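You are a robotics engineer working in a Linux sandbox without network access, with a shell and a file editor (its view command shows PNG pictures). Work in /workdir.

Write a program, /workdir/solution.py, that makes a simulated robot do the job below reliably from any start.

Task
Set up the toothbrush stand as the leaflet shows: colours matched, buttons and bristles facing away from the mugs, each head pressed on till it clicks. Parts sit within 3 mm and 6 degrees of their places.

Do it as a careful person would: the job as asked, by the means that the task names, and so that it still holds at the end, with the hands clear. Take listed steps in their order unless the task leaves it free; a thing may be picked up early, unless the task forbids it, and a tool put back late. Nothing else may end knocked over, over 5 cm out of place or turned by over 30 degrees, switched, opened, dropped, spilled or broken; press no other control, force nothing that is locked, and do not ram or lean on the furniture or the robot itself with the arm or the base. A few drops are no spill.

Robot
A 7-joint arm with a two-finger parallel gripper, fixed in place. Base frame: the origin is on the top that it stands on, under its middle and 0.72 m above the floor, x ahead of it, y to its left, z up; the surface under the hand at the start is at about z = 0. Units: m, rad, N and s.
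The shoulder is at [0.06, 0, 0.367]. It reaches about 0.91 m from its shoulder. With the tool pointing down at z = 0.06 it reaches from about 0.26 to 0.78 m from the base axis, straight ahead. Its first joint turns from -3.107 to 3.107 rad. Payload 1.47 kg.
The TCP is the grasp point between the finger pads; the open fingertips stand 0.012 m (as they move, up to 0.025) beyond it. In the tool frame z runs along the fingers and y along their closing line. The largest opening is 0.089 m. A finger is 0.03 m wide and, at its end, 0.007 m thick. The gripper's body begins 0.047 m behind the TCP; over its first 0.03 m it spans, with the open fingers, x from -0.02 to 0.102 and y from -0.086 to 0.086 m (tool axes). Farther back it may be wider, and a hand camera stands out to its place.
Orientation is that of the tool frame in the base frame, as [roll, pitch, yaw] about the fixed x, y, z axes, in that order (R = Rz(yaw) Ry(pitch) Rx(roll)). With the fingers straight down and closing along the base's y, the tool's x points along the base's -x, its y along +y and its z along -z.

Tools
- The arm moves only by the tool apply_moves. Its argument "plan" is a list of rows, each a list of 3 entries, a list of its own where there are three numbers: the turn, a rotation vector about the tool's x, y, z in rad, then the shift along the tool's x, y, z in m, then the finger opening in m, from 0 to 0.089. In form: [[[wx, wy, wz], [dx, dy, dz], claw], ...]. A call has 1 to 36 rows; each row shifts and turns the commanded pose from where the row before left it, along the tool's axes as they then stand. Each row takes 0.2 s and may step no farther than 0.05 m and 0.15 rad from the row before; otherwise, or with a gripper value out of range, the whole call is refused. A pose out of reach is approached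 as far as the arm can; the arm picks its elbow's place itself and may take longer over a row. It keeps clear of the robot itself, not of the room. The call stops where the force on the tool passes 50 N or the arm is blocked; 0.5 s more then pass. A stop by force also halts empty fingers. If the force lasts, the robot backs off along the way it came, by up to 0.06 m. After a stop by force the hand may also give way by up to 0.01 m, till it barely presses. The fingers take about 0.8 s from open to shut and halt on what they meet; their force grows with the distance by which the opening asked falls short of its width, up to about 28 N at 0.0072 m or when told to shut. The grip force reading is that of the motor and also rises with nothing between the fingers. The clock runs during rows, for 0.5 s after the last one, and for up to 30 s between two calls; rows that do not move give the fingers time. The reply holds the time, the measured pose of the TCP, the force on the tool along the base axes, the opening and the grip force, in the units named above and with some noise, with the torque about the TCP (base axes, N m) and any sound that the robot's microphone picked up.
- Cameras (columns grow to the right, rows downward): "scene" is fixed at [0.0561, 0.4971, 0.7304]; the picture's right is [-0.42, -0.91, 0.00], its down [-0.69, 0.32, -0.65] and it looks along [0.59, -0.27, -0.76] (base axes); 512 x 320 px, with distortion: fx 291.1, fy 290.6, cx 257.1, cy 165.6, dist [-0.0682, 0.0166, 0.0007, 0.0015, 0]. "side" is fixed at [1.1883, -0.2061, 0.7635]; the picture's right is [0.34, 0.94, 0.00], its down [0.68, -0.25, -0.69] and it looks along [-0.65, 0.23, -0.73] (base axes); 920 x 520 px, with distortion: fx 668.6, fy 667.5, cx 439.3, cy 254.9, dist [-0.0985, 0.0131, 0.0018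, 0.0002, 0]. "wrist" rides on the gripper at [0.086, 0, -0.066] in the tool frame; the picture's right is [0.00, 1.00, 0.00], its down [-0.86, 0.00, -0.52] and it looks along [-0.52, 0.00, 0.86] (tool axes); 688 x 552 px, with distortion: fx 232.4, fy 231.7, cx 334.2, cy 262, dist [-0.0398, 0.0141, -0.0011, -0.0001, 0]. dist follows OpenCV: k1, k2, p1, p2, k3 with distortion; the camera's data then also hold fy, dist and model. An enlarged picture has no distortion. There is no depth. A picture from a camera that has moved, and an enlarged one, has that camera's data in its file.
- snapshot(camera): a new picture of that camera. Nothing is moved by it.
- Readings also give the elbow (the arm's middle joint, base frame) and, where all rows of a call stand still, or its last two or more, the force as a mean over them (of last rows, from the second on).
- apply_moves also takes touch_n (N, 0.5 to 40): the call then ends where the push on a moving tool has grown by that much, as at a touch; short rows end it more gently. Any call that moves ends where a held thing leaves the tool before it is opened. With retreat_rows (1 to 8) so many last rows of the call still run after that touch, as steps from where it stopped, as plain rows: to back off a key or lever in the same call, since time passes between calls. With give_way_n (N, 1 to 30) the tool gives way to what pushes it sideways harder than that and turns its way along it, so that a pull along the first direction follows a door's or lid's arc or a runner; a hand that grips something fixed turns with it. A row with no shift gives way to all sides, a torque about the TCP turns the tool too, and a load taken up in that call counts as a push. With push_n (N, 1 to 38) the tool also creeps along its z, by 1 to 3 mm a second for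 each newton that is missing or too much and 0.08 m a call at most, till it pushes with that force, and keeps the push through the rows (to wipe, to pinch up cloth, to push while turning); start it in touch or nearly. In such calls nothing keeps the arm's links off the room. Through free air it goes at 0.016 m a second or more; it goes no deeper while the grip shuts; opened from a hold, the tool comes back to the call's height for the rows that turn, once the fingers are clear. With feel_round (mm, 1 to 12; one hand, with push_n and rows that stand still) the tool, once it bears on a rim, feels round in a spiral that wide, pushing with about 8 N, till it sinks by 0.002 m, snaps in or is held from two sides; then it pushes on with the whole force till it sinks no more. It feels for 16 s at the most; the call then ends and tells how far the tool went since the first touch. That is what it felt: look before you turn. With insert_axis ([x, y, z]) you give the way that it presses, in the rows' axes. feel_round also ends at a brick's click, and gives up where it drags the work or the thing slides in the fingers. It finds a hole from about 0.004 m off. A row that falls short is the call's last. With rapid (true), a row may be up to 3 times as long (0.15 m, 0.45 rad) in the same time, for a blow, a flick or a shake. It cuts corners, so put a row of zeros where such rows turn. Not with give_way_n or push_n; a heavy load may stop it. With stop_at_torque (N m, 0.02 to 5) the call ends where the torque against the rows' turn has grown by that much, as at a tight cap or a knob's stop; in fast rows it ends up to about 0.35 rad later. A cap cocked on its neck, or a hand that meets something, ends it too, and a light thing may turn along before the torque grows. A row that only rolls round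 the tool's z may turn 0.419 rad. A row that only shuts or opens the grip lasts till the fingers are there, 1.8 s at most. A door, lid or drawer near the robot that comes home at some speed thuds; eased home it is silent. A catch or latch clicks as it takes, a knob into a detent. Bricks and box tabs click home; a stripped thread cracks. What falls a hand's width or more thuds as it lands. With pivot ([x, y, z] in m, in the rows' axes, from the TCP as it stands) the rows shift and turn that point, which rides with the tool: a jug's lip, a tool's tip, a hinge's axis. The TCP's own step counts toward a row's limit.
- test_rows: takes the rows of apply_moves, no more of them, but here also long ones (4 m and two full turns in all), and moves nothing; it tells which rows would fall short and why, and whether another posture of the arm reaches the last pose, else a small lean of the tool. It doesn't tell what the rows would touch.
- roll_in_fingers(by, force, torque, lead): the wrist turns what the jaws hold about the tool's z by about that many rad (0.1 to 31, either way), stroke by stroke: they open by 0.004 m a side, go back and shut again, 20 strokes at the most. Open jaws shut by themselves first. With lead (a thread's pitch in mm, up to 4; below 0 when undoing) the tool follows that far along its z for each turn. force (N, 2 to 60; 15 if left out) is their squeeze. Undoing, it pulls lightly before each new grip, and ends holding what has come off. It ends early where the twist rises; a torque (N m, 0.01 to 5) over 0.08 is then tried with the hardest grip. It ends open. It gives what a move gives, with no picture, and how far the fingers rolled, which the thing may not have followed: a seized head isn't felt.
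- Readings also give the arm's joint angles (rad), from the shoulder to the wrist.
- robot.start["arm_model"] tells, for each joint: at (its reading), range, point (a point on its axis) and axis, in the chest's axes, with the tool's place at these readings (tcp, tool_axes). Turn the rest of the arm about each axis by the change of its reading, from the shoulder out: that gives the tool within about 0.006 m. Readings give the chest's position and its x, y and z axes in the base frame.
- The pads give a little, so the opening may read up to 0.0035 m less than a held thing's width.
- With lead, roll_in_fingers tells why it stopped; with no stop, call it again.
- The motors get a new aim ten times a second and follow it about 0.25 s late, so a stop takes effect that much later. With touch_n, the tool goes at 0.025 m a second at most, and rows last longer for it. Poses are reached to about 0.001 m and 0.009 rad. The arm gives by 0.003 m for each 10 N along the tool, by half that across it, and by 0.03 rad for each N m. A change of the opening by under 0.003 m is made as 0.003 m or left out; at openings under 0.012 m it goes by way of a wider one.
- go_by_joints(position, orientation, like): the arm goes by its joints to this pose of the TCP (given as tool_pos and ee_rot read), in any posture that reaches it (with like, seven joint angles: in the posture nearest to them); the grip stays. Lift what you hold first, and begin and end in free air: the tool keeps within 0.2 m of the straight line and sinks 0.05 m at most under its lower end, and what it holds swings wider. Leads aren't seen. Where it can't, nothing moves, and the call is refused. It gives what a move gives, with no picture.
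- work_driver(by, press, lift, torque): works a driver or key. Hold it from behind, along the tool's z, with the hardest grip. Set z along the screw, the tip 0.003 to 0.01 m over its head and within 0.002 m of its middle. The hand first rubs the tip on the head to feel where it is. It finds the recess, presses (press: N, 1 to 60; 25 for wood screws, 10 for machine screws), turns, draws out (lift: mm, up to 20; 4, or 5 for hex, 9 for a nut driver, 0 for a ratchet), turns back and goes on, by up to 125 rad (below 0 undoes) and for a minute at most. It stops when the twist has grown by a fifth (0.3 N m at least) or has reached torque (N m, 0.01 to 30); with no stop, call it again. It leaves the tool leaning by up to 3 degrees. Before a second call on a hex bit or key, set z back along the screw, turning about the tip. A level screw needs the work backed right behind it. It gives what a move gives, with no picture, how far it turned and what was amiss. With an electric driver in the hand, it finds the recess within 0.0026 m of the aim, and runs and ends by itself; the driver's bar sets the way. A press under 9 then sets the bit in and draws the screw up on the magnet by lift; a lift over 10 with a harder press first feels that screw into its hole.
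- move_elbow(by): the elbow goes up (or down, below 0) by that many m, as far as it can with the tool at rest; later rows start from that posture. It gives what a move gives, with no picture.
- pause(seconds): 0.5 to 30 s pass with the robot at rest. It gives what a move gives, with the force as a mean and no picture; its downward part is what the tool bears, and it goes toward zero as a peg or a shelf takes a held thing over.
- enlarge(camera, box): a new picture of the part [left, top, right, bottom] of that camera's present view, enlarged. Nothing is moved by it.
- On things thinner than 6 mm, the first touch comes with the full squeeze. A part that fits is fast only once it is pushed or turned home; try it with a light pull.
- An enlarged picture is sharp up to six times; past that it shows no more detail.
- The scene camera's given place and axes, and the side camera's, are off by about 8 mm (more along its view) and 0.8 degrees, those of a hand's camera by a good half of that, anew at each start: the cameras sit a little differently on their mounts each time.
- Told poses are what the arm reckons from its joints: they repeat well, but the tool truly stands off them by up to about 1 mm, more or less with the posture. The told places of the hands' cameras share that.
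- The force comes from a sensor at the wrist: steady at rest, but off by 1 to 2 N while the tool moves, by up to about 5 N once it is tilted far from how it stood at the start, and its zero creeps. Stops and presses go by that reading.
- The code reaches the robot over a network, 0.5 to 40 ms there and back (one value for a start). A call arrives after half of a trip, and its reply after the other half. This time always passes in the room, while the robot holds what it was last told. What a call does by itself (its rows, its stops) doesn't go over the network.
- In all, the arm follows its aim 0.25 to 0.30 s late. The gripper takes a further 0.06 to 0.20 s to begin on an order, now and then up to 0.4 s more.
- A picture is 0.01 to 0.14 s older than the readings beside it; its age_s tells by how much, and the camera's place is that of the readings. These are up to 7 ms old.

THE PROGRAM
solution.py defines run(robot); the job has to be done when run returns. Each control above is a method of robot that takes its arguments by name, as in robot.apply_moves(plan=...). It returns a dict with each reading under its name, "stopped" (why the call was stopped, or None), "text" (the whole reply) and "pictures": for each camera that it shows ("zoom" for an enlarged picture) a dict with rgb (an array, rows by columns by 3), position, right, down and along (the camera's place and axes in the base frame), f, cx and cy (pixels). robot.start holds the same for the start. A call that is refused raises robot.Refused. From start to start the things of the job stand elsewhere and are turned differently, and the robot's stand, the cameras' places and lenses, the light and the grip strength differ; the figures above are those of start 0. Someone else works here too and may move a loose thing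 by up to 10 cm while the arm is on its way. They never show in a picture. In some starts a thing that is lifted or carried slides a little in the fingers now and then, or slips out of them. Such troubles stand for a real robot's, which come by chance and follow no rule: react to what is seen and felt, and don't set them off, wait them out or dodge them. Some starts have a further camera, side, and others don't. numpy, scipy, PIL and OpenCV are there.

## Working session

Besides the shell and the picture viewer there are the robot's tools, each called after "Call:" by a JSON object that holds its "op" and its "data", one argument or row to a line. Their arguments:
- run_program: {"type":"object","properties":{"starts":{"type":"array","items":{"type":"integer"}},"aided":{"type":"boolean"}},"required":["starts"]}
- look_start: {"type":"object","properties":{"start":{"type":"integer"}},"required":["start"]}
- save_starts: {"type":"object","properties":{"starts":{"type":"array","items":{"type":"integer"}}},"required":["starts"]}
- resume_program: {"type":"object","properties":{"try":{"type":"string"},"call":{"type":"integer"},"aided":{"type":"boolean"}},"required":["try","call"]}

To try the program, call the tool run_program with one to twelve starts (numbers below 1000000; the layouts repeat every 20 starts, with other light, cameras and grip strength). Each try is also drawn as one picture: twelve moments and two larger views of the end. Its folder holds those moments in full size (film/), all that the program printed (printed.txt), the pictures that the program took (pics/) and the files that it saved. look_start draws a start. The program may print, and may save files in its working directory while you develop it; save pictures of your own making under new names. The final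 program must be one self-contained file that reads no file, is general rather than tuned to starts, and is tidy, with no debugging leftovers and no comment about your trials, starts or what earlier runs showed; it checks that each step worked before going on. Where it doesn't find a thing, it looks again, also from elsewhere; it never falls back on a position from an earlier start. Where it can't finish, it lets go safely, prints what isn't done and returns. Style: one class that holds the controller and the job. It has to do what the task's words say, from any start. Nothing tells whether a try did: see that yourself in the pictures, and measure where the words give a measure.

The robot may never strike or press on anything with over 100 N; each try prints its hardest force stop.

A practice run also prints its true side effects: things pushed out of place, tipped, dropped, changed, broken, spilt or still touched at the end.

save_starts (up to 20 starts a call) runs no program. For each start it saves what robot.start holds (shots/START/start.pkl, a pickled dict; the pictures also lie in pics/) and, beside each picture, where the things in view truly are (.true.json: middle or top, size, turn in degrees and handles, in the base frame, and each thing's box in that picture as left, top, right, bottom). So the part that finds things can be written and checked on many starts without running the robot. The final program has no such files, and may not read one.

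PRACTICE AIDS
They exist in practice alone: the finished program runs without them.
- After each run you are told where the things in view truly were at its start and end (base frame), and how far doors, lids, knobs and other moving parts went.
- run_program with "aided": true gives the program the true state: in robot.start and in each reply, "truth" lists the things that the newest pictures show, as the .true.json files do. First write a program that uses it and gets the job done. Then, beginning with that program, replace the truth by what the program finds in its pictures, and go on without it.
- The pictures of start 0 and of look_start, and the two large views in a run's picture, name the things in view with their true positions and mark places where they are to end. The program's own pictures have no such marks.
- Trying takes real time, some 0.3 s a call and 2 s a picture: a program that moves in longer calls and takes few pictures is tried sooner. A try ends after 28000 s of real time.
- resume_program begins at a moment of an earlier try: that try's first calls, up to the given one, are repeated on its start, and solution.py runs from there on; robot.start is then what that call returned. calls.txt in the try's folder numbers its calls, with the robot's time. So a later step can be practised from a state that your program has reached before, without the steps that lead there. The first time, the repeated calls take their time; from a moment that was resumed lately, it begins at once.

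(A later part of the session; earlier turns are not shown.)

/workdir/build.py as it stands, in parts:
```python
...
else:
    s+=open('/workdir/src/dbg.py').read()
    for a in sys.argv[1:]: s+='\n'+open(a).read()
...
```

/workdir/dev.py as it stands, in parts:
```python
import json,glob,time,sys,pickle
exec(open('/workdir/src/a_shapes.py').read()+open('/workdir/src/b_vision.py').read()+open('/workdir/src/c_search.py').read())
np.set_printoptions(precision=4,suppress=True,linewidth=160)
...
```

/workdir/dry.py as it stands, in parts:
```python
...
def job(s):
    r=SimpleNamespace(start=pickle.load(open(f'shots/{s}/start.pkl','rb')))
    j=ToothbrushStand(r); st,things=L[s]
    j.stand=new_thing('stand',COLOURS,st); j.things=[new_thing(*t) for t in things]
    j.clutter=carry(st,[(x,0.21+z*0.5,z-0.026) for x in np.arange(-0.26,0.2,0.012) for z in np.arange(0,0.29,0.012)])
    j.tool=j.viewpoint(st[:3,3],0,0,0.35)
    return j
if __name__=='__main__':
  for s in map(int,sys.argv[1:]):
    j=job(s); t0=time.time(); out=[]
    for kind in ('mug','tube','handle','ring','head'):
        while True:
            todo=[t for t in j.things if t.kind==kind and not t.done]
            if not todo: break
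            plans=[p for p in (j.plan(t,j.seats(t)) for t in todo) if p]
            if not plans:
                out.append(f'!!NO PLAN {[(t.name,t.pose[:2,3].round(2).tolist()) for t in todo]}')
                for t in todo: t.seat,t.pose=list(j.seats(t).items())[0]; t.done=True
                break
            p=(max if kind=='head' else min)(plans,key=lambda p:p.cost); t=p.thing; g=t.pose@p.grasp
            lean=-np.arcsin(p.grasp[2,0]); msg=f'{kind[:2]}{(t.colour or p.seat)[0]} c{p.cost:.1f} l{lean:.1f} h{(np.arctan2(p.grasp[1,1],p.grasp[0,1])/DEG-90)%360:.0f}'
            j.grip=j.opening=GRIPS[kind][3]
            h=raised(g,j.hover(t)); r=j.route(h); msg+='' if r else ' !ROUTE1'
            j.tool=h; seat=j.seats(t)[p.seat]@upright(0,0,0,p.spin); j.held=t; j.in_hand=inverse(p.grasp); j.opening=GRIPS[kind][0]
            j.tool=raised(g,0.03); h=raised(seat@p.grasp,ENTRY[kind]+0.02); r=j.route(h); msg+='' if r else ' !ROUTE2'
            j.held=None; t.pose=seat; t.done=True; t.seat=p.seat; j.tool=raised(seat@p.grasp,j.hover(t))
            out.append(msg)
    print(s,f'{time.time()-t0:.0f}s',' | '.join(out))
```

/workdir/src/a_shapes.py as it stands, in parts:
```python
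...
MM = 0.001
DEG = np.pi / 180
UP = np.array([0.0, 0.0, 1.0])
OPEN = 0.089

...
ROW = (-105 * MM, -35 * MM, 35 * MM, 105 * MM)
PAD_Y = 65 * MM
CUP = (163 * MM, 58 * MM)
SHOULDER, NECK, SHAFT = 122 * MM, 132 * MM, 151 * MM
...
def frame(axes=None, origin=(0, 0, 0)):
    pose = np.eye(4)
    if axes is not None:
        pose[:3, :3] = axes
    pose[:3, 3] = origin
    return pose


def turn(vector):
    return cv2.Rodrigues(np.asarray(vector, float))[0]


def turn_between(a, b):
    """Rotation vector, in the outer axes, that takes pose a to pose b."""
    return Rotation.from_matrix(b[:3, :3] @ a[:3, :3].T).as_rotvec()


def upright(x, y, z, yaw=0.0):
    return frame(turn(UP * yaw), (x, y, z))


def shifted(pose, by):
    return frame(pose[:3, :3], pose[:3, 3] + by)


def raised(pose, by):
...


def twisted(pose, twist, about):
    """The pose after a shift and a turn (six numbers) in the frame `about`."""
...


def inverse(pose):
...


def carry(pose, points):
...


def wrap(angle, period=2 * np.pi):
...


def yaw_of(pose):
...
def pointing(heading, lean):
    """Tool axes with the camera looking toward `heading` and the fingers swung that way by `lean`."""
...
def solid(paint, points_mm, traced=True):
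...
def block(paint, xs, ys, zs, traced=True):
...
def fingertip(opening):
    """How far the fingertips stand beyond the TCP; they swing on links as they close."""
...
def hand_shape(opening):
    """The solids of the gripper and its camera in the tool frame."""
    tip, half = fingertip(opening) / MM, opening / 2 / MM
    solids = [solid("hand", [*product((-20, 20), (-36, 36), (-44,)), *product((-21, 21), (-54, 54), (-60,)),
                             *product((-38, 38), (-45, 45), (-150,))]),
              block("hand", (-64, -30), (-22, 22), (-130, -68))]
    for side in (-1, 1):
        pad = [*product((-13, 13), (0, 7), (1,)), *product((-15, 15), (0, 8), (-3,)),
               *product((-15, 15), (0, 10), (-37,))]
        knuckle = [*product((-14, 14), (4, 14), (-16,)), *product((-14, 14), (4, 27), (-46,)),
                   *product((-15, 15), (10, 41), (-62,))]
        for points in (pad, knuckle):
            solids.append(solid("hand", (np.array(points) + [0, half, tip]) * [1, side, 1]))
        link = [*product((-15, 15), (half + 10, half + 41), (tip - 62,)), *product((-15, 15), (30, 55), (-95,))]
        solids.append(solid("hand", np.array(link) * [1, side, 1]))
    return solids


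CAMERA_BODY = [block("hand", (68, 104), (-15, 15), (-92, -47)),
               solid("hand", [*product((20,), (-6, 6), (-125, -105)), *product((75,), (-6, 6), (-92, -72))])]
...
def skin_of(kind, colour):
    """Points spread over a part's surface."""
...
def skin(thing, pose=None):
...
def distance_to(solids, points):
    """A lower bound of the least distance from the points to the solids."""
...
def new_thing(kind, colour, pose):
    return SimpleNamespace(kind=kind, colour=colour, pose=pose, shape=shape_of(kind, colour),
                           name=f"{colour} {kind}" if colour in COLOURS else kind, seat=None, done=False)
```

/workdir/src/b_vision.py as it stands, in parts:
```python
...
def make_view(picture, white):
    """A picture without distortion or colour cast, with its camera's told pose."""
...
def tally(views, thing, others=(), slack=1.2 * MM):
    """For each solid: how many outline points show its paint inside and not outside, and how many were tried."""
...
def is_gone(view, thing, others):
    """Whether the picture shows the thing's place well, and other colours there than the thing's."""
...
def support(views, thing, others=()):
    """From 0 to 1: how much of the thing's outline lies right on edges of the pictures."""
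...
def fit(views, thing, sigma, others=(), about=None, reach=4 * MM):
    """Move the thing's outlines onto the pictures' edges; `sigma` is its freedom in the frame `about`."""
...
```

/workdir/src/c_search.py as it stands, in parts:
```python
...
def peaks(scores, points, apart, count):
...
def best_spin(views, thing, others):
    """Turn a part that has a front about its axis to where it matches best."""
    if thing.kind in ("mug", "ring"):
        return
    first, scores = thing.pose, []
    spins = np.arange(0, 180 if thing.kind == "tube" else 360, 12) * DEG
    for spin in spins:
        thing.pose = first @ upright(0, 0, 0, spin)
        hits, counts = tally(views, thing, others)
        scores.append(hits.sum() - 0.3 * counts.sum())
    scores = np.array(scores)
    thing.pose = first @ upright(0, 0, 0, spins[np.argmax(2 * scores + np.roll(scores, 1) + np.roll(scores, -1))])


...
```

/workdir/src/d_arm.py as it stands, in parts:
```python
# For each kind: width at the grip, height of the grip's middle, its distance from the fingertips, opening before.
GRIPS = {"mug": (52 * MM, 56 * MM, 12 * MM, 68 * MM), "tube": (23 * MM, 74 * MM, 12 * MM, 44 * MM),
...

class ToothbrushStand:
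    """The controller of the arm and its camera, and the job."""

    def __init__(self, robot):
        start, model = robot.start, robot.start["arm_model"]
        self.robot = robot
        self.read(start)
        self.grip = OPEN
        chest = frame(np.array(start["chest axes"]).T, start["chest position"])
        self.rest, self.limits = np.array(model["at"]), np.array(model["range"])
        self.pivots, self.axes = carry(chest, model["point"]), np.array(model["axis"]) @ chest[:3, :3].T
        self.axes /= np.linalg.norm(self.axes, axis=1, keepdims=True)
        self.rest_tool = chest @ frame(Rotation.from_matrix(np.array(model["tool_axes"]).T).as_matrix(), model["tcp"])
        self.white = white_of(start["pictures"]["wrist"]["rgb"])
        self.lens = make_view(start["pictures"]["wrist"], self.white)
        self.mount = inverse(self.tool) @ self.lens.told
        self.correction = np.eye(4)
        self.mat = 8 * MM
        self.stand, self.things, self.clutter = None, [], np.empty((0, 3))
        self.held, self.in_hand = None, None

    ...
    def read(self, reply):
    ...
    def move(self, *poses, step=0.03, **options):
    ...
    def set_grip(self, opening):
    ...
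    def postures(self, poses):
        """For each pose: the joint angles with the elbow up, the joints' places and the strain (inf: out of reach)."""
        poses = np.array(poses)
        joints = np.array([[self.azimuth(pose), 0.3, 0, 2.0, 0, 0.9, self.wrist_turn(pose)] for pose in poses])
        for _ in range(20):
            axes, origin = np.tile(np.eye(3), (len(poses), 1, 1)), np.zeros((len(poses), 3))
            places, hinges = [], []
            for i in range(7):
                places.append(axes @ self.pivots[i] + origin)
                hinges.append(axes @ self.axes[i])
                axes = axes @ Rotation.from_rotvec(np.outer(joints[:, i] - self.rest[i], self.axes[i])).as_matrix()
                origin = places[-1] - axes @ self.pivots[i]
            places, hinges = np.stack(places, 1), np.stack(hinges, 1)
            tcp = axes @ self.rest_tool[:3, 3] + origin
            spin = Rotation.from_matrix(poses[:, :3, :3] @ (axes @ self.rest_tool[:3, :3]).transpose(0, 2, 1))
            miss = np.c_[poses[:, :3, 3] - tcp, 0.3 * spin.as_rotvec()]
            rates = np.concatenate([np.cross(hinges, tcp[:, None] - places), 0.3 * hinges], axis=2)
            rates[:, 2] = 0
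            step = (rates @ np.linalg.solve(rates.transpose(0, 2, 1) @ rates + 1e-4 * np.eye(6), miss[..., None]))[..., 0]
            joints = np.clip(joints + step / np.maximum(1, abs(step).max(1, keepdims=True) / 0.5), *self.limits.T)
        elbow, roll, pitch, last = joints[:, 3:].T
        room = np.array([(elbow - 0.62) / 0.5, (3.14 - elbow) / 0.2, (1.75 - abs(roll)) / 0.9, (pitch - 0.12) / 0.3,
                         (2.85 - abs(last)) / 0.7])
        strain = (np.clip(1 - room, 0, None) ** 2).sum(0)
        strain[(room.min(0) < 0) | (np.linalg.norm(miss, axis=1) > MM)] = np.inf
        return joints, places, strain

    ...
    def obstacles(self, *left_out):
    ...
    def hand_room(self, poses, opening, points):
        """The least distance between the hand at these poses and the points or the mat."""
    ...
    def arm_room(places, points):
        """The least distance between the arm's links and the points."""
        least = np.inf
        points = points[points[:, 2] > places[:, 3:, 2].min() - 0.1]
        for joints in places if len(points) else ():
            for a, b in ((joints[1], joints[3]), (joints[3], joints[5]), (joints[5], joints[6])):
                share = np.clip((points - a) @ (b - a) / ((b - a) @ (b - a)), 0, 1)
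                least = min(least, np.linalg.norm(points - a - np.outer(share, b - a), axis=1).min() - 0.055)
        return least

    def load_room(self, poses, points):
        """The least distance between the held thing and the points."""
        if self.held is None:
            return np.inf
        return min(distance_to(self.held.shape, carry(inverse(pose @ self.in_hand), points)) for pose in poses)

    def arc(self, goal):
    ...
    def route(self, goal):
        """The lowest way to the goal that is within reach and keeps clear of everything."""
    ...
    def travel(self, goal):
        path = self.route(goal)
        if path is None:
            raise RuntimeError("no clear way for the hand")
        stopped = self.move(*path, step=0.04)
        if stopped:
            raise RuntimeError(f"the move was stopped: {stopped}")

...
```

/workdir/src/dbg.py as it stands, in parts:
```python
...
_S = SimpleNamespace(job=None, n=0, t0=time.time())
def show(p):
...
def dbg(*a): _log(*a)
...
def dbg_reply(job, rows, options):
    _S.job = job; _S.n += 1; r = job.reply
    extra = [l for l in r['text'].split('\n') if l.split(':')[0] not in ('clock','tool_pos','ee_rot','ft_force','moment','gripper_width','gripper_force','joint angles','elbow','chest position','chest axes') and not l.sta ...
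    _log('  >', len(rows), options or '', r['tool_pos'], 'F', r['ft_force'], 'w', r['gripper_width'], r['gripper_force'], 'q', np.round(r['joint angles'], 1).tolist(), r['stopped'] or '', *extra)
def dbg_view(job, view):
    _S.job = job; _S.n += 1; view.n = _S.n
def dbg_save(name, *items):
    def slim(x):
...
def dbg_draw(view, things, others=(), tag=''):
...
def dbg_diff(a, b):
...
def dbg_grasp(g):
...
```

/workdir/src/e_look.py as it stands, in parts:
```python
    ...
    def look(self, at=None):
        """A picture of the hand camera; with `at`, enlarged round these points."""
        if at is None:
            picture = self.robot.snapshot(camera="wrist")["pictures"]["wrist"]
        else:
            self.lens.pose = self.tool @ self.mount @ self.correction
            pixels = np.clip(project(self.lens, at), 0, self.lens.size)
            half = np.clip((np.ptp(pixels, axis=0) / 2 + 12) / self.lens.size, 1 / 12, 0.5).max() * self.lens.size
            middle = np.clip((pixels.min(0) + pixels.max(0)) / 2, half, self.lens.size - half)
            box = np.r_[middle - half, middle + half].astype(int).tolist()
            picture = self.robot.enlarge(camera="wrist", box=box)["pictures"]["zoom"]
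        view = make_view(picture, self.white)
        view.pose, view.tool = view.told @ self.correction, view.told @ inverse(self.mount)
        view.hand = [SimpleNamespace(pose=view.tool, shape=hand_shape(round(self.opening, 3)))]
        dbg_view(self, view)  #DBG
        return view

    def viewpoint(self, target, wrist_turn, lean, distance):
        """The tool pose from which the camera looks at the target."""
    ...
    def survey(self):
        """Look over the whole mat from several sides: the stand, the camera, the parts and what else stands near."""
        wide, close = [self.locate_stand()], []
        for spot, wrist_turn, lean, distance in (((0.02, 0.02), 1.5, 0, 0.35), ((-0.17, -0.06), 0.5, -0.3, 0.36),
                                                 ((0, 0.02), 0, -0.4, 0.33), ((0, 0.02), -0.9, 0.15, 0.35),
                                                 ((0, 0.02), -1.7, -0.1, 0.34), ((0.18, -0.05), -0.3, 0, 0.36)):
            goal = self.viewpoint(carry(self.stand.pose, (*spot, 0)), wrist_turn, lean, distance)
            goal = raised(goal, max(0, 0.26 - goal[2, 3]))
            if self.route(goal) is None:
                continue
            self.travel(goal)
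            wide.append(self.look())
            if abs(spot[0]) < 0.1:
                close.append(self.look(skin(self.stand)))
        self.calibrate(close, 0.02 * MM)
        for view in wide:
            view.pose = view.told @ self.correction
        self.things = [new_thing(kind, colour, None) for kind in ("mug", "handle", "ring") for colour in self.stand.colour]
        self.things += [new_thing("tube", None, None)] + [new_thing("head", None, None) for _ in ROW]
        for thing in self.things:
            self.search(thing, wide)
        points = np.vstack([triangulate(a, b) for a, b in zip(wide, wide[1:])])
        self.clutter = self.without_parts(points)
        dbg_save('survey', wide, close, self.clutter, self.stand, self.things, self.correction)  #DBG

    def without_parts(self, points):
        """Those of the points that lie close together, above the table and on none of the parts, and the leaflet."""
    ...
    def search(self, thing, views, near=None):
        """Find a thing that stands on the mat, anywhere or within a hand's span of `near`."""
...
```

View /workdir/v/o.png

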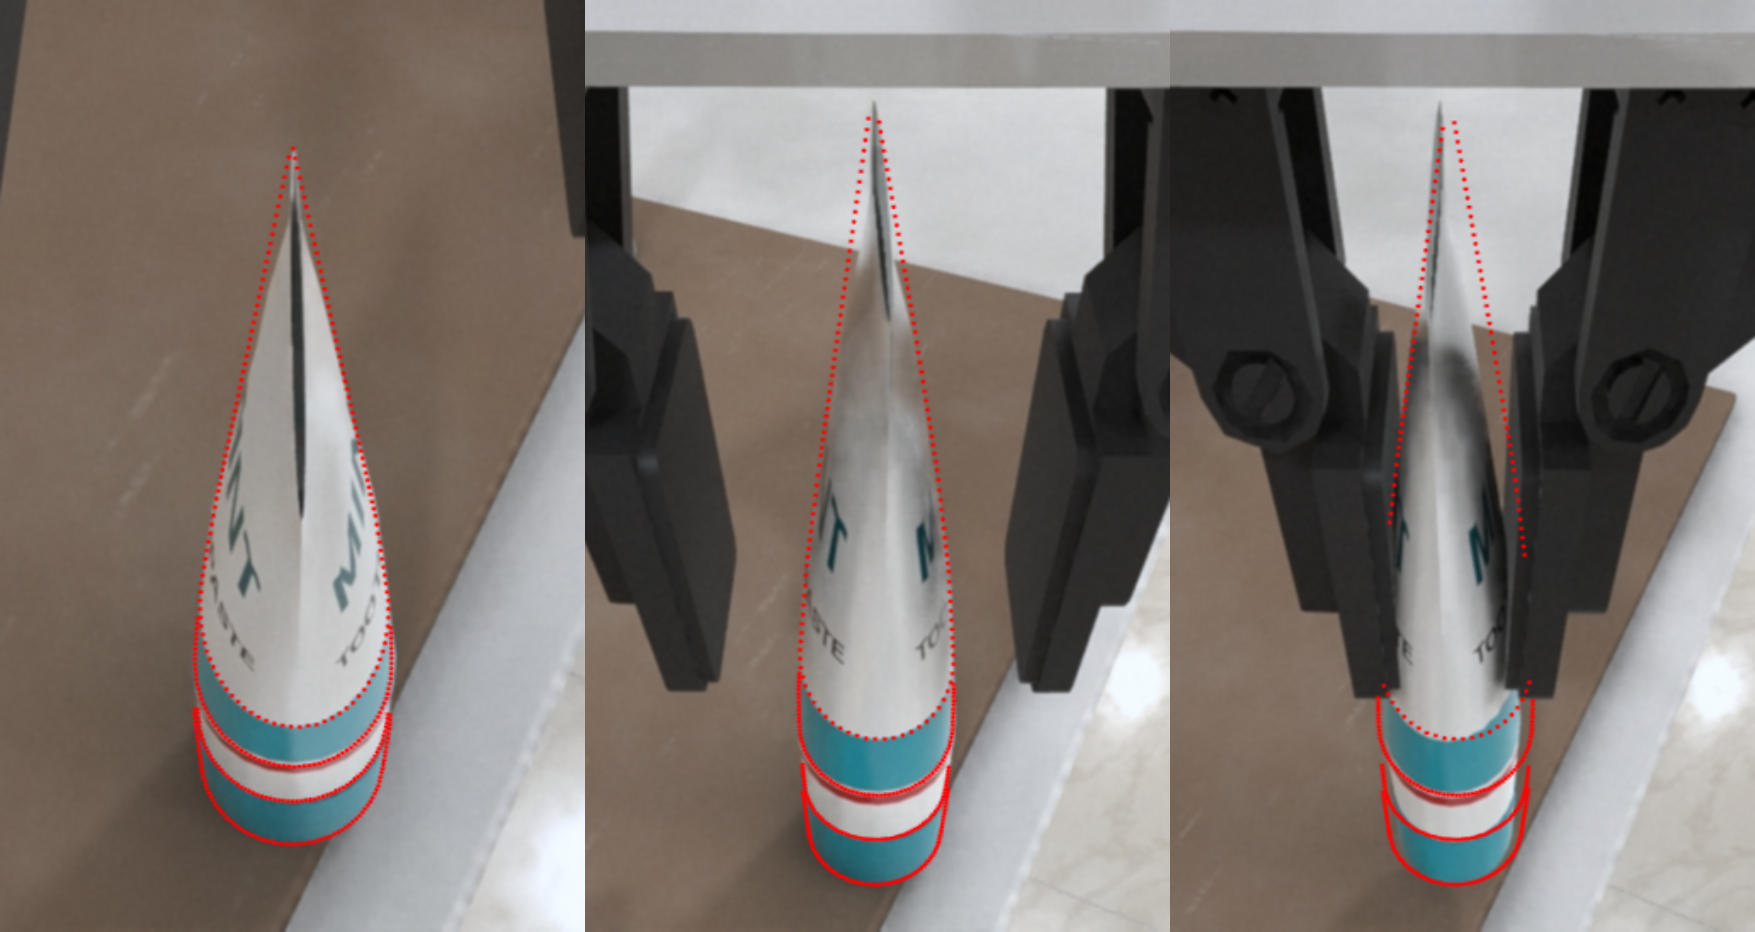

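```bash
cd /workdir; python3 - <<'E'
s=open('src/a_shapes.py').read()
s=s.replace('''seat=None, done=False)''','''seat=None,
                           done=False, tries=0, last=None)''')
open('src/a_shapes.py','w').write(s)

s=open('src/c_search.py').read()
s=s.replace('''        hits, counts = tally(views, thing, others)
        scores.append(hits.sum() - 0.3 * counts.sum())
''','''        scores.append(tally(views, thing, others, slack=0.8 * MM)[0].sum())
''').replace("else 360, 12) * DEG","else 360, 10) * DEG")
open('src/c_search.py','w').write(s)

s=open('src/d_arm.py').read()
a=s.index('# For each kind: width'); b=s.index('class ToothbrushStand')
s='''# For each kind: width at the grip, height of the grip's middle and its distance from the fingertips.
GRIPS = {"mug": (52 * MM, 56 * MM, 12 * MM), "tube": (23.5 * MM, 74 * MM, 12 * MM), "handle": (27 * MM, 97 * MM, 10 * MM),
         "ring": (19.6 * MM, 6 * MM, 4 * MM), "head": (14.4 * MM, 16 * MM, 6 * MM)}
# The same for a part that lies.
LYING_GRIPS = {"mug": (53 * MM, 42 * MM, 10 * MM), "tube": (31 * MM, 36 * MM, 3 * MM), "handle": (27 * MM, 45 * MM, 3 * MM),
               "ring": (19.6 * MM, 5 * MM, 0), "head": (12 * MM, 30 * MM, 0)}
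# How far above its seat a part's foot first meets what takes it.
ENTRY = {"mug": 8 * MM, "tube": 14 * MM, "handle": 22 * MM, "ring": SHAFT - SHOULDER, "head": SHAFT - NECK}
# How far a pose may be off, in shifts and turns: for a part on the mat, a part in its seat and the stand.
STANDING = np.array([5 * MM, 5 * MM, 0, 0, 0, 20 * DEG])
SEATED = np.array([0.7 * MM, 0.7 * MM, 0.5 * MM, 1.5 * DEG, 1.5 * DEG, 8 * DEG])
STEADY = np.array([MM, MM, 0.6 * MM, 0.1 * DEG, 0.1 * DEG, 0.3 * DEG])
STILL = [[0.0] * 3, [0.0] * 3]


class Setback(Exception):
    """A step did not work out; a new look may mend it."""


def grasp_on(kind, heading, lean):
    """The tool's pose in the frame of an upright part that it holds."""
    width, height, depth = GRIPS[kind]
    aside = np.clip(-20 * MM * lean, -6 * MM, 6 * MM) if kind == "ring" else 0
    height = max(height, 2 * MM + depth * np.cos(lean) + (13 * MM - abs(aside)) * abs(np.sin(lean)))
    return frame(pointing(heading, lean), UP * height) @ frame(None, (aside, 0, depth - fingertip(width)))


@lru_cache(maxsize=None)
def grasps_on(kind, colour):
    """The grasps in which only the pads touch an upright part, and a cost for how awkward each is."""
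    headings = {"tube": (0, 180), "handle": range(30, 151, 10)}.get(kind, range(0, 360, 15))
    body, found = [solid for solid in hand_shape(GRIPS[kind][0]) if not solid.pad] + CAMERA_BODY, []
    for heading, lean in product(np.array(headings) * DEG, np.arange(-0.7, 0.71, 0.1)):
        grasp = grasp_on(kind, heading, lean)
        if distance_to(body, carry(inverse(grasp), skin_of(kind, colour))) > MM:
            found.append((4 * lean ** 2 + (0.3 * np.cos(heading) ** 2 if kind in ("handle", "head") else 0), grasp))
    return [np.array(column) for column in zip(*found)]


'''+s[b:]
s=s.replace("[solid for solid in hand_shape(GRIPS[kind][0]) if not solid.pad]","hand_shape(GRIPS[kind][0])[2:]")
s=s.replace("self.stand, self.things, self.clutter = None, [], np.empty((0, 3))","self.stand, self.things = None, []\n        self.clutter = self.floor = np.empty((0, 3))")
s=s.replace('''            raise RuntimeError("no clear way for the hand")''','''            raise Setback("no clear way for the hand")''').replace('''RuntimeError(f"the move was''','''Setback(f"the move was''')
s=s.replace('''        return min(distance_to(self.held.shape, carry(inverse(pose @ self.in_hand), points)) for pose in poses)
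''','''        corners = np.vstack([body.points for body in self.held.shape])
        return min(min(distance_to(self.held.shape, carry(inverse(pose), points)),
                       carry(pose, corners)[:, 2].min() - self.mat) for pose in np.array(poses) @ self.in_hand)
''')
s=s.replace('''            for a, b in ((joints[1], joints[3]), (joints[3], joints[5]), (joints[5], joints[6])):
''','''            for a, b in ((joints[1], joints[3]), (joints[3], joints[5]), (joints[5], joints[6]), joints[7:]):
''').replace('''        elbow, roll, pitch, last = joints[:, 3:].T
''','''        places = np.concatenate([places, places[:, 5:6] + hinges[:, 5:6] * np.array([[0.035], [-0.035]])], axis=1)
        elbow, roll, pitch, last = joints[:, 3:].T
''')
open('src/d_arm.py','w').write(s)

s=open('src/a_shapes.py').read()
a=s.index('    solids = [solid("hand", [*product((-20, 20)'); b=s.index('CAMERA_BODY =')
s=s[:a]+'''    pad = [*product((-13, 13), (0, 7), (1,)), *product((-15, 15), (0, 8), (-3,)), *product((-15, 15), (0, 10), (-37,))]
    knuckle = [*product((-14, 14), (4, 14), (-16,)), *product((-14, 14), (4, 27), (-46,)),
               *product((-15, 15), (10, 41), (-62,))]
    link = [*product((-15, 15), (10, 41), (-62,)), *product((-15, 15), (30 - half, 55 - half), (-95 - tip,))]
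    fingers = [solid("hand", (np.array(points) + [0, half, tip]) * [1, side, 1])
               for points in (pad, knuckle, link) for side in (-1, 1)]
    return fingers + [solid("hand", [*product((-20, 20), (-36, 36), (-45,)), *product((-21, 21), (-54, 54), (-60,)),
                                     *product((-38, 38), (-45, 45), (-150,))]),
                      block("hand", (-64, -30), (-22, 22), (-130, -68))]


'''+s[b:]
s=s.replace("The solids of the gripper and its camera in the tool frame.","The solids of the gripper in the tool frame, the two pads first.")
open('src/a_shapes.py','w').write(s)

s=open('src/e_look.py').read()
s=s.replace('''            picture = self.robot.snapshot(camera="wrist")["pictures"]["wrist"]
''','''            self.read(self.robot.snapshot(camera="wrist"))
''').replace('''            picture = self.robot.enlarge(camera="wrist", box=box)["pictures"]["zoom"]
        view = make_view(picture, self.white)
        view.pose, view.tool = view.told @ self.correction, view.told @ inverse(self.mount)
        view.hand = [SimpleNamespace(pose=view.tool, shape''','''            self.read(self.robot.enlarge(camera="wrist", box=box))
        view = make_view(self.reply["pictures"]["wrist" if at is None else "zoom"], self.white)
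        view.pose, self.mount = view.told @ self.correction, inverse(self.tool) @ view.told
        view.hand = [SimpleNamespace(pose=self.tool, shape''')
s=s.replace('''        self.clutter = self.without_parts(points)
''','''        pins = [thing.pose[:3, 3] + UP * z for thing in self.others() if thing.kind == "head" for z in (5 * MM, 15 * MM)]
        self.clutter = np.vstack([self.without_parts(points), *pins])
        feet = np.array([thing.pose[:3, 3] for thing in self.others()])
        grid = np.mgrid[-1:1:0.015, -1:1:0.015].reshape(2, -1).T
        edges = ConvexHull(feet[:, :2], qhull_options="QJ").equations
        grid = grid[(grid @ edges[:, :2].T + edges[:, 2]).max(1) < 0]
        self.floor = np.c_[grid, np.full(len(grid), self.mat)]
''')
s=s.replace("        dbg_save('survey', wide, close, self.clutter, self.stand, self.things, self.correction)  #DBG\n","")
open('src/e_look.py','w').write(s)
E
cat > src/f_plan.py <<'E'
    # Planning

    def part(self, kind, colour):
        return next(thing for thing in self.things if (thing.kind, thing.colour) == (kind, colour))

    def seats(self, thing):
        """The seats that a part may go to, each with its pose."""
        def on_stand(x, y):
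            return self.stand.pose @ frame(None, (x, y, 0))

        if thing.kind == "tube":
            return {"cup": on_stand(*CUP)}
        if thing.kind in ("mug", "handle"):
            return {thing.colour: on_stand(ROW[self.stand.colour.index(thing.colour)], PAD_Y * (thing.kind == "mug"))}
        taken = [other.seat for other in self.things if other.kind == thing.kind and other is not thing]
        seats = {}
        for colour in [thing.colour] if thing.colour else self.stand.colour:
            if colour not in taken and all(below.done for below in self.beneath(thing, colour)):
                pose = self.part("handle", colour).pose @ frame(None, UP * (SHOULDER if thing.kind == "ring" else NECK))
                seats[colour] = pose @ upright(0, 0, 0, yaw_of(self.stand.pose) - yaw_of(pose))
        return seats

    def beneath(self, thing, seat):
        """The parts that a ring or a head sits on."""
        kinds = {"ring": ("handle",), "head": ("handle", "ring")}.get(thing.kind, ())
        return [self.part(kind, seat) for kind in kinds if seat]

    def goals(self, thing, seats):
        """Each of the seats with each pose that the part may have there."""
        spins = {"mug": range(0, 360, 15), "ring": range(0, 360, 15), "tube": (0, 180)}.get(thing.kind, (0,))
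        return [(seat, pose @ upright(0, 0, 0, spin * DEG)) for seat, pose in seats.items() for spin in spins]

    def reach_costs(self, poses, rise):
        """For each pose, the arm's strain there and `rise` above, and the places of its joints."""
        _, places, strain = self.postures([*poses, *(raised(pose, rise) for pose in poses)])
        return strain.reshape(2, -1).max(0), places[:len(poses)]

    def room_cost(self, pose, places, opening, points):
        room = min(self.hand_room([pose, raised(pose, 0.03)], opening, points),
                   self.arm_room(places[None], points) - 5 * MM)
        return 3 * max(0, 1 - room / (14 * MM)) ** 2 if room > 2 * MM else np.inf

    def plan(self, thing, goals):
        """The cheapest way to take the part and set it down at one of the goals, or None."""
        width, _, depth = GRIPS[thing.kind]
        points = self.obstacles(thing, *self.beneath(thing, thing.seat))
        around = {seat: self.obstacles(thing, *self.beneath(thing, seat)) for seat in {seat for seat, _ in goals}}
        costs, grasps = grasps_on(thing.kind, thing.colour)
        strain, places = self.reach_costs(thing.pose @ grasps, 0.06)
        best = SimpleNamespace(thing=None, cost=12)
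        for k in np.argsort(costs + strain) if goals else ():
            cost, pick = costs[k] + strain[k], thing.pose @ grasps[k]
            if cost < best.cost - 0.1:
                cost += self.room_cost(pick, places[k], width + 16 * MM, points)
            if cost >= best.cost - 0.1:
                continue
            tools = [pose @ grasps[k] for _, pose in goals]
            totals, joints = self.reach_costs(tools, 0.045)
            totals += cost + np.array([0.05 * abs(self.wrist_turn(tool) - self.wrist_turn(pick)) for tool in tools])
            for i in np.argsort(totals):
                if totals[i] < best.cost:
                    seat, goal = goals[i]
                    total = totals[i] + self.room_cost(tools[i], joints[i], width + 8 * MM, around[seat])
                    if total < best.cost:
                        best = SimpleNamespace(thing=thing, grasp=grasps[k], width=width, depth=depth,
                                               seat=seat, goal=goal, cost=total)
        return best if best.thing else None

    def choose(self, todo):
        """The next move among these parts: the one that is cheap and leaves the others cheap."""
        def outlook(plan):
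            thing, before = plan.thing, (plan.thing.pose, plan.thing.seat)
            thing.pose, thing.seat = plan.goal, plan.seat
            rest = [self.plan(other, self.goals(other, self.seats(other))) for other in todo if other is not thing]
            thing.pose, thing.seat = before
            return 1.2 * plan.cost + sum(later.cost if later else 12 for later in rest)

        plans = [self.plan(thing, self.goals(thing, {seat: pose}))
                 for thing in todo for seat, pose in self.seats(thing).items()]
        return min(filter(None, plans), key=outlook, default=None)

    def free_spots(self, thing):
        """A few roomy places on the mat, in easy reach."""
        feet = self.floor[abs(np.linalg.norm((self.floor - self.pivots[0])[:, :2], axis=1) - 0.55) < 0.17]
        room = cKDTree(self.obstacles(thing)[:, :2]).query(feet[:, :2])[0]
        scores = (room > 0.035) * (1 + np.minimum(room, 0.07) - 0.1 * np.linalg.norm(feet - thing.pose[:3, 3], axis=1))
        return feet[peaks(scores, feet, 0.05, 4)]

    def plan_aside(self, thing):
        """A way to stand the part on a free spot of the mat, facing about as it will have to."""
        spots = [upright(*spot, yaw_of(self.stand.pose)) for spot in self.free_spots(thing)]
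        return self.plan(thing, [goal for spot in spots for goal in self.goals(thing, {None: spot})])

    def make_way(self, thing):
        """For a part that can't be set in one move: a move that brings it, or else a neighbour, to a free spot."""
        loose = [other for other in self.others(self.stand) if not other.done and other.tries < TRIES]
        loose.sort(key=lambda other: np.linalg.norm(other.pose[:3, 3] - thing.pose[:3, 3]))
        return next(filter(None, map(self.plan_aside, loose[:3])), None)

E
cat > src/g_job.py <<'E'
    # Handling

    def check_round(self):
        """Look whether the parts in view are still in their places; returns those that are not."""
        view = self.look()
        gone = [thing for thing in self.others(self.stand, self.held) if is_gone(view, thing, self.others(thing))]
        for thing in gone:
            dbg('GONE', thing.name, show(thing.pose))  #DBG
            self.forget(thing)
        for thing in gone:
            self.search(thing, [view], near=thing.last)
        return gone

    @staticmethod
    def forget(thing):
        thing.last, thing.pose, thing.seat, thing.done = thing.pose[:3, 3], None, None, False

    def close_up(self, thing):
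        return self.look(carry(thing.pose, skin_of(thing.kind, thing.colour) * [1.3, 1.3, 1]))

    def sight(self, thing, closely):
        """Fit a part that is to be taken to an enlarged picture; returns how far it was off, as shift and turn."""
        before, others = thing.pose, self.others(thing)
        view = self.close_up(thing)
        sigma = SEATED if thing.seat else STANDING * (0.3 if closely else 1)
        if not closely:
            fit([view], thing, sigma * [1, 1, 1, 1, 1, 0], others)
            best_spin([view], thing, others)
        score = fit([view], thing, sigma, others)
        period = {"mug": 1e-6, "ring": 1e-6, "tube": np.pi}.get(thing.kind, 2 * np.pi)
        spin = yaw_of(inverse(before) @ thing.pose)
        thing.pose = thing.pose @ upright(0, 0, 0, wrap(spin, period) - spin)
        dbg('sight', thing.name, round(score, 2), round(support([view], thing, others), 2), show(thing.pose), dbg_diff(thing.pose, before)); dbg_draw(view, [thing], others, 'sight')  #DBG
        if score < 0.45:
            self.forget(thing)
            raise Setback(f"the {thing.name} is not where it was")
        return np.linalg.norm(thing.pose[:3, 3] - before[:3, 3]), np.linalg.norm(turn_between(before, thing.pose))

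    def above(self, thing, tool):
        """The tool pose raised till the fingertips are well over the part."""
        tips = carry(tool, [(x, 0, 0.026) for x in (-0.015, 0.015)])[:, 2].min()
        return raised(tool, max(0.045, skin(thing)[:, 2].max() + 0.02 - tips))

    def pick(self, plan):
        """Take the part and lift it; False if things stand otherwise than the plan took them to."""
        thing = plan.thing
        self.grip = plan.width + 16 * MM
        self.travel(self.above(thing, thing.pose @ plan.grasp))
        if self.check_round():
            return False
        shift, spin = self.sight(thing, closely=False)
        if shift > 5 * MM or spin > 6 * DEG:
            return False
        tool = thing.pose @ plan.grasp
        if self.move(self.above(thing, tool), tool, step=4 * MM, touch_n=5):
            raise Setback(f"the hand met something on its way down to the {thing.name}")
        self.sight(thing, closely=True)
        tool = thing.pose @ plan.grasp
        if np.linalg.norm(tool[:3, 3] - self.tool[:3, 3]) > MM or np.linalg.norm(turn_between(self.tool, tool)) > 2 * DEG:
            self.move(tool, step=2 * MM)
        self.set_grip(plan.width - 5 * MM if thing.kind == "tube" else 0)
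        self.held, self.in_hand = thing, inverse(self.tool) @ thing.pose
        lift = 0.035 if thing.kind == "head" else 0.022 + ENTRY[thing.kind] * bool(thing.seat)
        thing.seat = None
        if not self.holds() or abs(self.opening - plan.width) > 5 * MM:
            raise Setback(f"the fingers did not close on the {thing.name} as they should")
        self.move(raised(self.tool, lift), step=6 * MM)
        self.see_load(plan)
        return True

    def holds(self):
        return self.reply["gripper_force"] > 3 and self.opening > self.grip + 0.8 * MM

    def see_load(self, plan):
        """Measure how the held part sits in the fingers; it may have slid or swung."""
        thing = self.held
        thing.pose = self.tool @ self.in_hand
        if not self.holds():
            raise Setback(f"the {thing.name} slipped out of the fingers")
        view, others = self.close_up(thing), self.others(thing)
        about = self.tool @ frame(None, (0, 0, fingertip(self.opening) - plan.depth))
        sigma = np.array([MM, 0.7 * MM, 3 * MM, 1.5 * DEG, 3 * DEG, 5 * DEG * (thing.kind in ("handle", "head"))])
        if thing.kind == "tube":
            sigma[[1, 3]] = 0.1 * MM, 0.1 * DEG
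        best, best_pose = 0, None
        for slide, swing in product((0, 4, 8, 14), (0, -6, 6, -13, 13)):
            thing.pose = raised(twisted(self.tool @ self.in_hand, np.array([0, 0, 0, 0, swing * DEG, 0]), about), -slide * MM)
            score = fit([view], thing, sigma, others, about, reach=(4 if slide or swing else 2) * MM)
            score += support([view], thing, others) - 0.1 * bool(slide or swing)
            if score >= best:
                best, best_pose = score, thing.pose
            if best > 1.3:
                break
        thing.pose = best_pose
        dbg('load', thing.name, round(best, 2), show(thing.pose), 'change', dbg_diff(inverse(self.tool) @ thing.pose, self.in_hand)); dbg_draw(view, [thing], others, 'load')  #DBG
        self.in_hand = inverse(self.tool) @ thing.pose

    def see_seat(self, thing, seat):
        """Fit what takes the part to an enlarged picture."""
        if thing.kind in ("ring", "head"):
            target, sigma = self.part("handle", seat), SEATED
            view = self.look(skin(target)[skin_of("handle", seat)[:, 2] > 0.05])
        else:
            target, sigma = self.stand, STEADY
            view = self.look(skin(target)[np.linalg.norm(skin(target) - thing.pose[:3, 3], axis=1) < 0.13])
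        before = target.pose  #DBG
        score = fit([view], target, sigma, self.others(target), reach=2.5 * MM)
        dbg('seat', target.name, round(score, 2), round(support([view], target, self.others(target)), 2), show(target.pose), 'change', dbg_diff(target.pose, before)); dbg_draw(view, [target], self.others(target), 'seat')  #DBG

    def goal_of(self, plan):
        """Where the part is to stand, by the latest fit of its seat."""
        if not plan.seat:
            return plan.goal
        pose = self.seats(plan.thing)[plan.seat]
        return pose @ upright(0, 0, 0, yaw_of(plan.goal) - yaw_of(pose) if plan.thing.kind != "head" else 0)

    def put(self, plan):
        """Bring the held part to its goal, feel that it is down, and let go."""
        thing, entry = plan.thing, ENTRY[plan.thing.kind] * bool(plan.seat)

        def tool(height):
            return raised(self.goal_of(plan), height) @ inverse(self.in_hand)

        def gap():
            return (self.tool @ self.in_hand)[2, 3] - self.goal_of(plan)[2, 3]

        self.travel(tool(entry + 0.022))
        self.see_load(plan)
        for nudge in np.array([(0, 0), (0, 0), (1, 0), (-1, 0), (0, 1), (0, -1)]) * MM:
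            self.move(tool(entry + 6 * MM), step=4 * MM)
            if plan.seat:
                thing.pose = self.tool @ self.in_hand
                self.see_seat(thing, plan.seat)
            self.see_load(plan)
            aside = self.tool[:3, :2] @ nudge * [1, 1, 0]
            self.move(shifted(tool(entry + 3 * MM), aside), step=2 * MM)
            self.move(shifted(tool(entry - 1.5 * MM), aside), step=MM, touch_n=4)
            dbg('entry', dbg_diff(self.tool, tool(entry)))  #DBG
            if not self.reply["stopped"]:
                self.move(shifted(tool(-3 * MM), aside), step=MM, touch_n=4)
            dbg('down', dbg_diff(self.tool, tool(0)))  #DBG
            if gap() > 1.5 * MM:
                self.see_load(plan)
            if gap() < (entry - 4 * MM if thing.kind == "head" and plan.seat else 2.5 * MM):
                break
        else:
            raise Setback(f"the {thing.name} does not go in")
        clicked = thing.kind == "head" and plan.seat and self.press(tool(0))
        self.let_go()
        thing.pose, thing.seat = self.goal_of(plan), plan.seat
        self.move(self.above(thing, self.tool), step=0.01)
        if plan.seat:
            thing.done = self.sits_right(thing, thing.pose) and (clicked or thing.kind != "head")

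    def press(self, tool):
        """Push the head home in short strokes, each from straight above; True once it has clicked."""
        for force in (8, 12, 16, 20, 25, 30, 35, 40):
            self.move(raised(tool, -2 * MM - force * 0.35 * MM), step=MM, touch_n=force)
            dbg('press', force, dbg_diff(self.tool, tool))  #DBG
            if "snap" in self.reply["text"] or "click" in self.reply["text"]:
                return True
        return False

    def let_go(self):
        self.set_grip(max(self.opening, GRIPS[self.held.kind][0]) + 8 * MM)
        self.held.pose, self.held = self.tool @ self.in_hand, None

    def sits_right(self, thing, goal):
        """Fit a part that was set down to an enlarged picture and compare it with its goal."""
        view, others = self.close_up(thing), self.others(thing)
        score = fit([view], thing, SEATED * [1, 1, 2, 1, 1, 1], others, reach=3 * MM)
        dbg('placed', thing.name, round(score, 2), round(support([view], thing, others), 2), show(thing.pose), dbg_diff(thing.pose, goal)); dbg_draw(view, [thing], others, 'placed')  #DBG
        miss = turn_between(goal, thing.pose) * [1, 1, thing.kind not in ("mug", "ring")]
        return np.linalg.norm(thing.pose[:3, 3] - goal[:3, 3]) < 2.5 * MM and np.linalg.norm(miss) < 4 * DEG

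    # The job

    def recover(self):
        """After a setback: open the fingers if they hold nothing, and go straight up."""
        if self.held:
            thing, lost = self.held, not self.holds()
            if not lost:
                self.move(raised(self.tool, -0.2), step=3 * MM, touch_n=4)
            self.let_go()
            self.forget(thing)
        self.move(raised(self.tool, max(0, 0.27 - self.tool[2, 3])), step=0.015)

    def find(self, thing):
        """Look for a part round where it was last, from several sides."""
        centre = thing.last if thing.last is not None else self.stand.pose[:3, 3]
        views = []
        for wrist_turn in (0, -1.3, 1.3):
            goal = self.viewpoint(centre * [1, 1, 0], wrist_turn, 0, 0.36)
            if self.route(goal):
                self.travel(goal)
                views.append(self.look())
        if not self.search(thing, views):
            thing.tries = TRIES

    def step(self, kind):
        """Set all parts of one kind."""
        plan = None
        while todo := [thing for thing in self.things if thing.kind == kind and not thing.done and thing.tries < TRIES]:
            try:
                if lost := [thing for thing in self.things if thing.pose is None and thing.tries < TRIES]:
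                    lost[0].tries += 1
                    self.find(lost[0])
                    continue
                plan = self.choose(todo) or self.make_way(todo[0])
                if plan is None:
                    dbg('NOPLAN', [thing.name for thing in todo])  #DBG
                    return
                dbg('PLAN', plan.thing.name, plan.seat, round(plan.cost, 1), dbg_grasp(plan.grasp))  #DBG
                plan.thing.tries += 1
                if self.pick(plan):
                    self.put(plan)
            except Setback as setback:
                print(setback)
                dbg('SETBACK', setback)  #DBG
                self.recover()

    def run(self):
        self.survey()
        for kind in ("mug", "tube", "handle", "ring", "head"):
            self.step(kind)
        self.move(raised(self.tool, 0.06))
        print("not done:", [thing.name for thing in self.things if not thing.done])
E
sed -i 's/^OPEN = 0.089/OPEN = 0.089\nTRIES = 7/' src/a_shapes.py
python3 - <<'E'
s=open('/workdir/src/dbg.py').read()
s=s.replace('''    _S.job = job; _S.n += 1; view.n = _S.n
''','''    _S.job = job; _S.n += 1; view.n = _S.n; _S.k = getattr(_S, 'k', -1) + 1
    rec = dict(n=_S.n, k=_S.k, tool=job.tool, mount=job.mount, cor=job.correction, white=job.white, opening=job.opening, in_hand=job.in_hand, clutter=job.clutter if _S.k % 20 == 11 else None,
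               held=None if job.held is None else [t is job.held for t in job.things].index(True), stand=job.stand and job.stand.pose,
               things=[(t.kind, t.colour, t.pose, t.seat, t.done) for t in job.things])
    with open('states.pkl', 'ab') as f: pickle.dump(rec, f)
''').replace("r['stopped'] or '', *extra)","(r['stopped'] or '').replace('the force on the tool changed by as much as was asked; the commanded pose now lies on the row\\'s line, as far along as the tool got','TOUCH'), *[e for e in extra if e != r['stopped'] and not e.startswith('mean force')])")
open('/workdir/src/dbg.py','w').write(s)
s=open('/workdir/dry.py').read()
a=s.index("if __name__")
s=s[:a]+'''if __name__=='__main__':
  for s in map(int,sys.argv[1:]):
    j=job(s); t0=time.time(); out=[]
    feet=np.array([t.pose[:3,3] for t in j.others()]); grid=np.mgrid[-1:1:0.015,-1:1:0.015].reshape(2,-1).T; e=ConvexHull(feet[:,:2]).equations
    grid=grid[(grid@e[:,:2].T+e[:,2]).max(1)<0]; j.floor=np.c_[grid,np.full(len(grid),j.mat)]
    for kind in ('mug','tube','handle','ring','head'):
        while todo:=[t for t in j.things if t.kind==kind and not t.done and t.tries<4]:
            p=j.choose(todo) or j.make_way(todo[0])
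            if not p:
                out.append(f'!!NO PLAN {[(t.name,t.pose[:2,3].round(2).tolist()) for t in todo]}')
                for t in todo: t.seat,t.pose=list(j.seats(t).items())[0]; t.done=True
                break
            t=p.thing; g=t.pose@p.grasp; t.tries+=1
            lean=-np.arcsin(p.grasp[2,0]); msg=f'{t.kind[:2]}{(t.colour or p.seat or "-")[0]}{"" if p.seat else " ASIDE"} c{p.cost:.1f} l{lean:.1f} h{(np.arctan2(p.grasp[1,1],p.grasp[0,1])/DEG-90)%360:.0f}'
            j.grip=j.opening=p.width+.016
            h=j.above(t,g); r=j.route(h); msg+='' if r else ' !ROUTE1'
            j.held=t; j.in_hand=inverse(p.grasp); j.opening=p.width
            j.tool=raised(g,0.035 if kind=='head' else 0.022); h=raised(p.goal@p.grasp,ENTRY[kind]+0.022); r=j.route(h); msg+='' if r else ' !ROUTE2'
            j.held=None; t.pose=p.goal; t.done=bool(p.seat); t.seat=p.seat; j.tool=j.above(t,p.goal@p.grasp)
            if p.cost>0.9 or '!' in msg or t.kind=='head' or not p.seat: out.append(msg)
    print(s,f'{time.time()-t0:.0f}s',' | '.join(out),flush=True)
'''
open('/workdir/dry.py','w').write(s)
E
python3 build.py; (python3 dry.py 0 2 4 6 8 10 12 14 16 18 > d1.txt 2>&1 &) ; timeout 560 python3 dry.py 1 3 5 7 9 11 13 15 17 19 > d2.txt 2>&1; cat d1.txt d2.txt
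```

```text
0 54s hey c0.3 l-0.1 h60 | heg c0.1 l-0.0 h120 | heb c0.8 l-0.3 h45 | hep c0.4 l0.1 h60
2 53s tuc c1.9 l0.2 h180 | heg c0.1 l-0.0 h60 | hey c0.1 l-0.0 h60 | hep c0.1 l-0.0 h120 | heb c0.3 l-0.0 h120
4 56s riy c1.0 l-0.0 h315 | hey c0.3 l-0.1 h60 | heg c0.1 l-0.0 h120 | heb c0.6 l-0.3 h45 | hep c0.4 l0.1 h60
6 54s hey c0.1 l-0.0 h60 | heg c0.1 l-0.0 h120 | heb c0.3 l-0.2 h60 | hep c0.4 l0.1 h60
8 55s hey c0.1 l-0.0 h60 | heg c0.1 l-0.0 h120 | heb c0.3 l-0.2 h60 | hep c0.4 l0.1 h60
10 55s rip c1.3 l0.4 h45 | heb c0.1 l-0.0 h120 | hep c0.1 l-0.0 h60 | heg c0.2 l-0.1 h60 | hey c0.1 l0.1 h120
12 43s hey c1.1 l-0.1 h60 | heg c0.2 l-0.0 h120 | heb c1.6 l-0.4 h30 | hep c0.4 l0.1 h60
14 48s hey c0.1 l-0.0 h60 | heg c0.1 l-0.0 h120 | heb c0.3 l-0.2 h60 | hep c0.4 l0.1 h60
16 53s rip c1.6 l-0.2 h195 | hey c1.2 l-0.1 h60 | heg c0.2 l-0.0 h300 | heb c1.6 l-0.4 h30 | hep c0.4 l0.1 h60
18 81s rig c0.9 l0.4 h105 | riy c1.4 l-0.0 h165 | hey c0.3 l0.1 h120 | heg c0.1 l-0.0 h120 | heb c0.5 l-0.3 h60 | !!NO PLAN [('head', [0.79, 0.34])]
1 51s hey c0.3 l-0.1 h60 | heg c0.1 l-0.0 h120 | heb c0.8 l-0.3 h45 | hep c0.4 l0.1 h60
3 66s rip c0.9 l0.4 h135 | hey c1.0 l-0.1 h60 | heg c0.1 l-0.0 h120 | heb c1.8 l-0.4 h30 | hep c0.4 l-0.0 h90
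5 72s rip c1.5 l0.4 h30 | heg c0.1 l-0.0 h60 | hey c0.1 l-0.0 h60 | heb c0.0 l-0.0 h90 | hep c0.5 l-0.2 h90
7 64s rig c1.1 l0.4 h120 | hey c0.3 l-0.1 h60 | heg c0.1 l-0.0 h120 | heb c0.8 l-0.3 h45 | hep c0.4 l0.1 h60
9 69s riy c1.5 l0.4 h270 | hey c0.3 l-0.1 h60 | heg c0.1 l-0.0 h120 | heb c0.8 l-0.3 h45 | hep c0.4 l0.1 h60
11 63s riy c1.4 l0.4 h165 | heg c0.1 l-0.0 h60 | hey c0.1 l-0.0 h60 | heb c0.0 l-0.0 h90 | hep c0.5 l-0.2 h90
13 69s hap c0.9 l0.4 h70 | rib c1.3 l0.1 h75 | hey c0.1 l-0.0 h60 | heg c0.1 l-0.0 h120 | heb c0.6 l-0.3 h45 | hep c0.4 l-0.0 h90
15 68s hey c0.6 l-0.1 h60 | heg c0.1 l-0.0 h120 | heb c1.6 l-0.4 h30 | hep c0.4 l-0.0 h90
```

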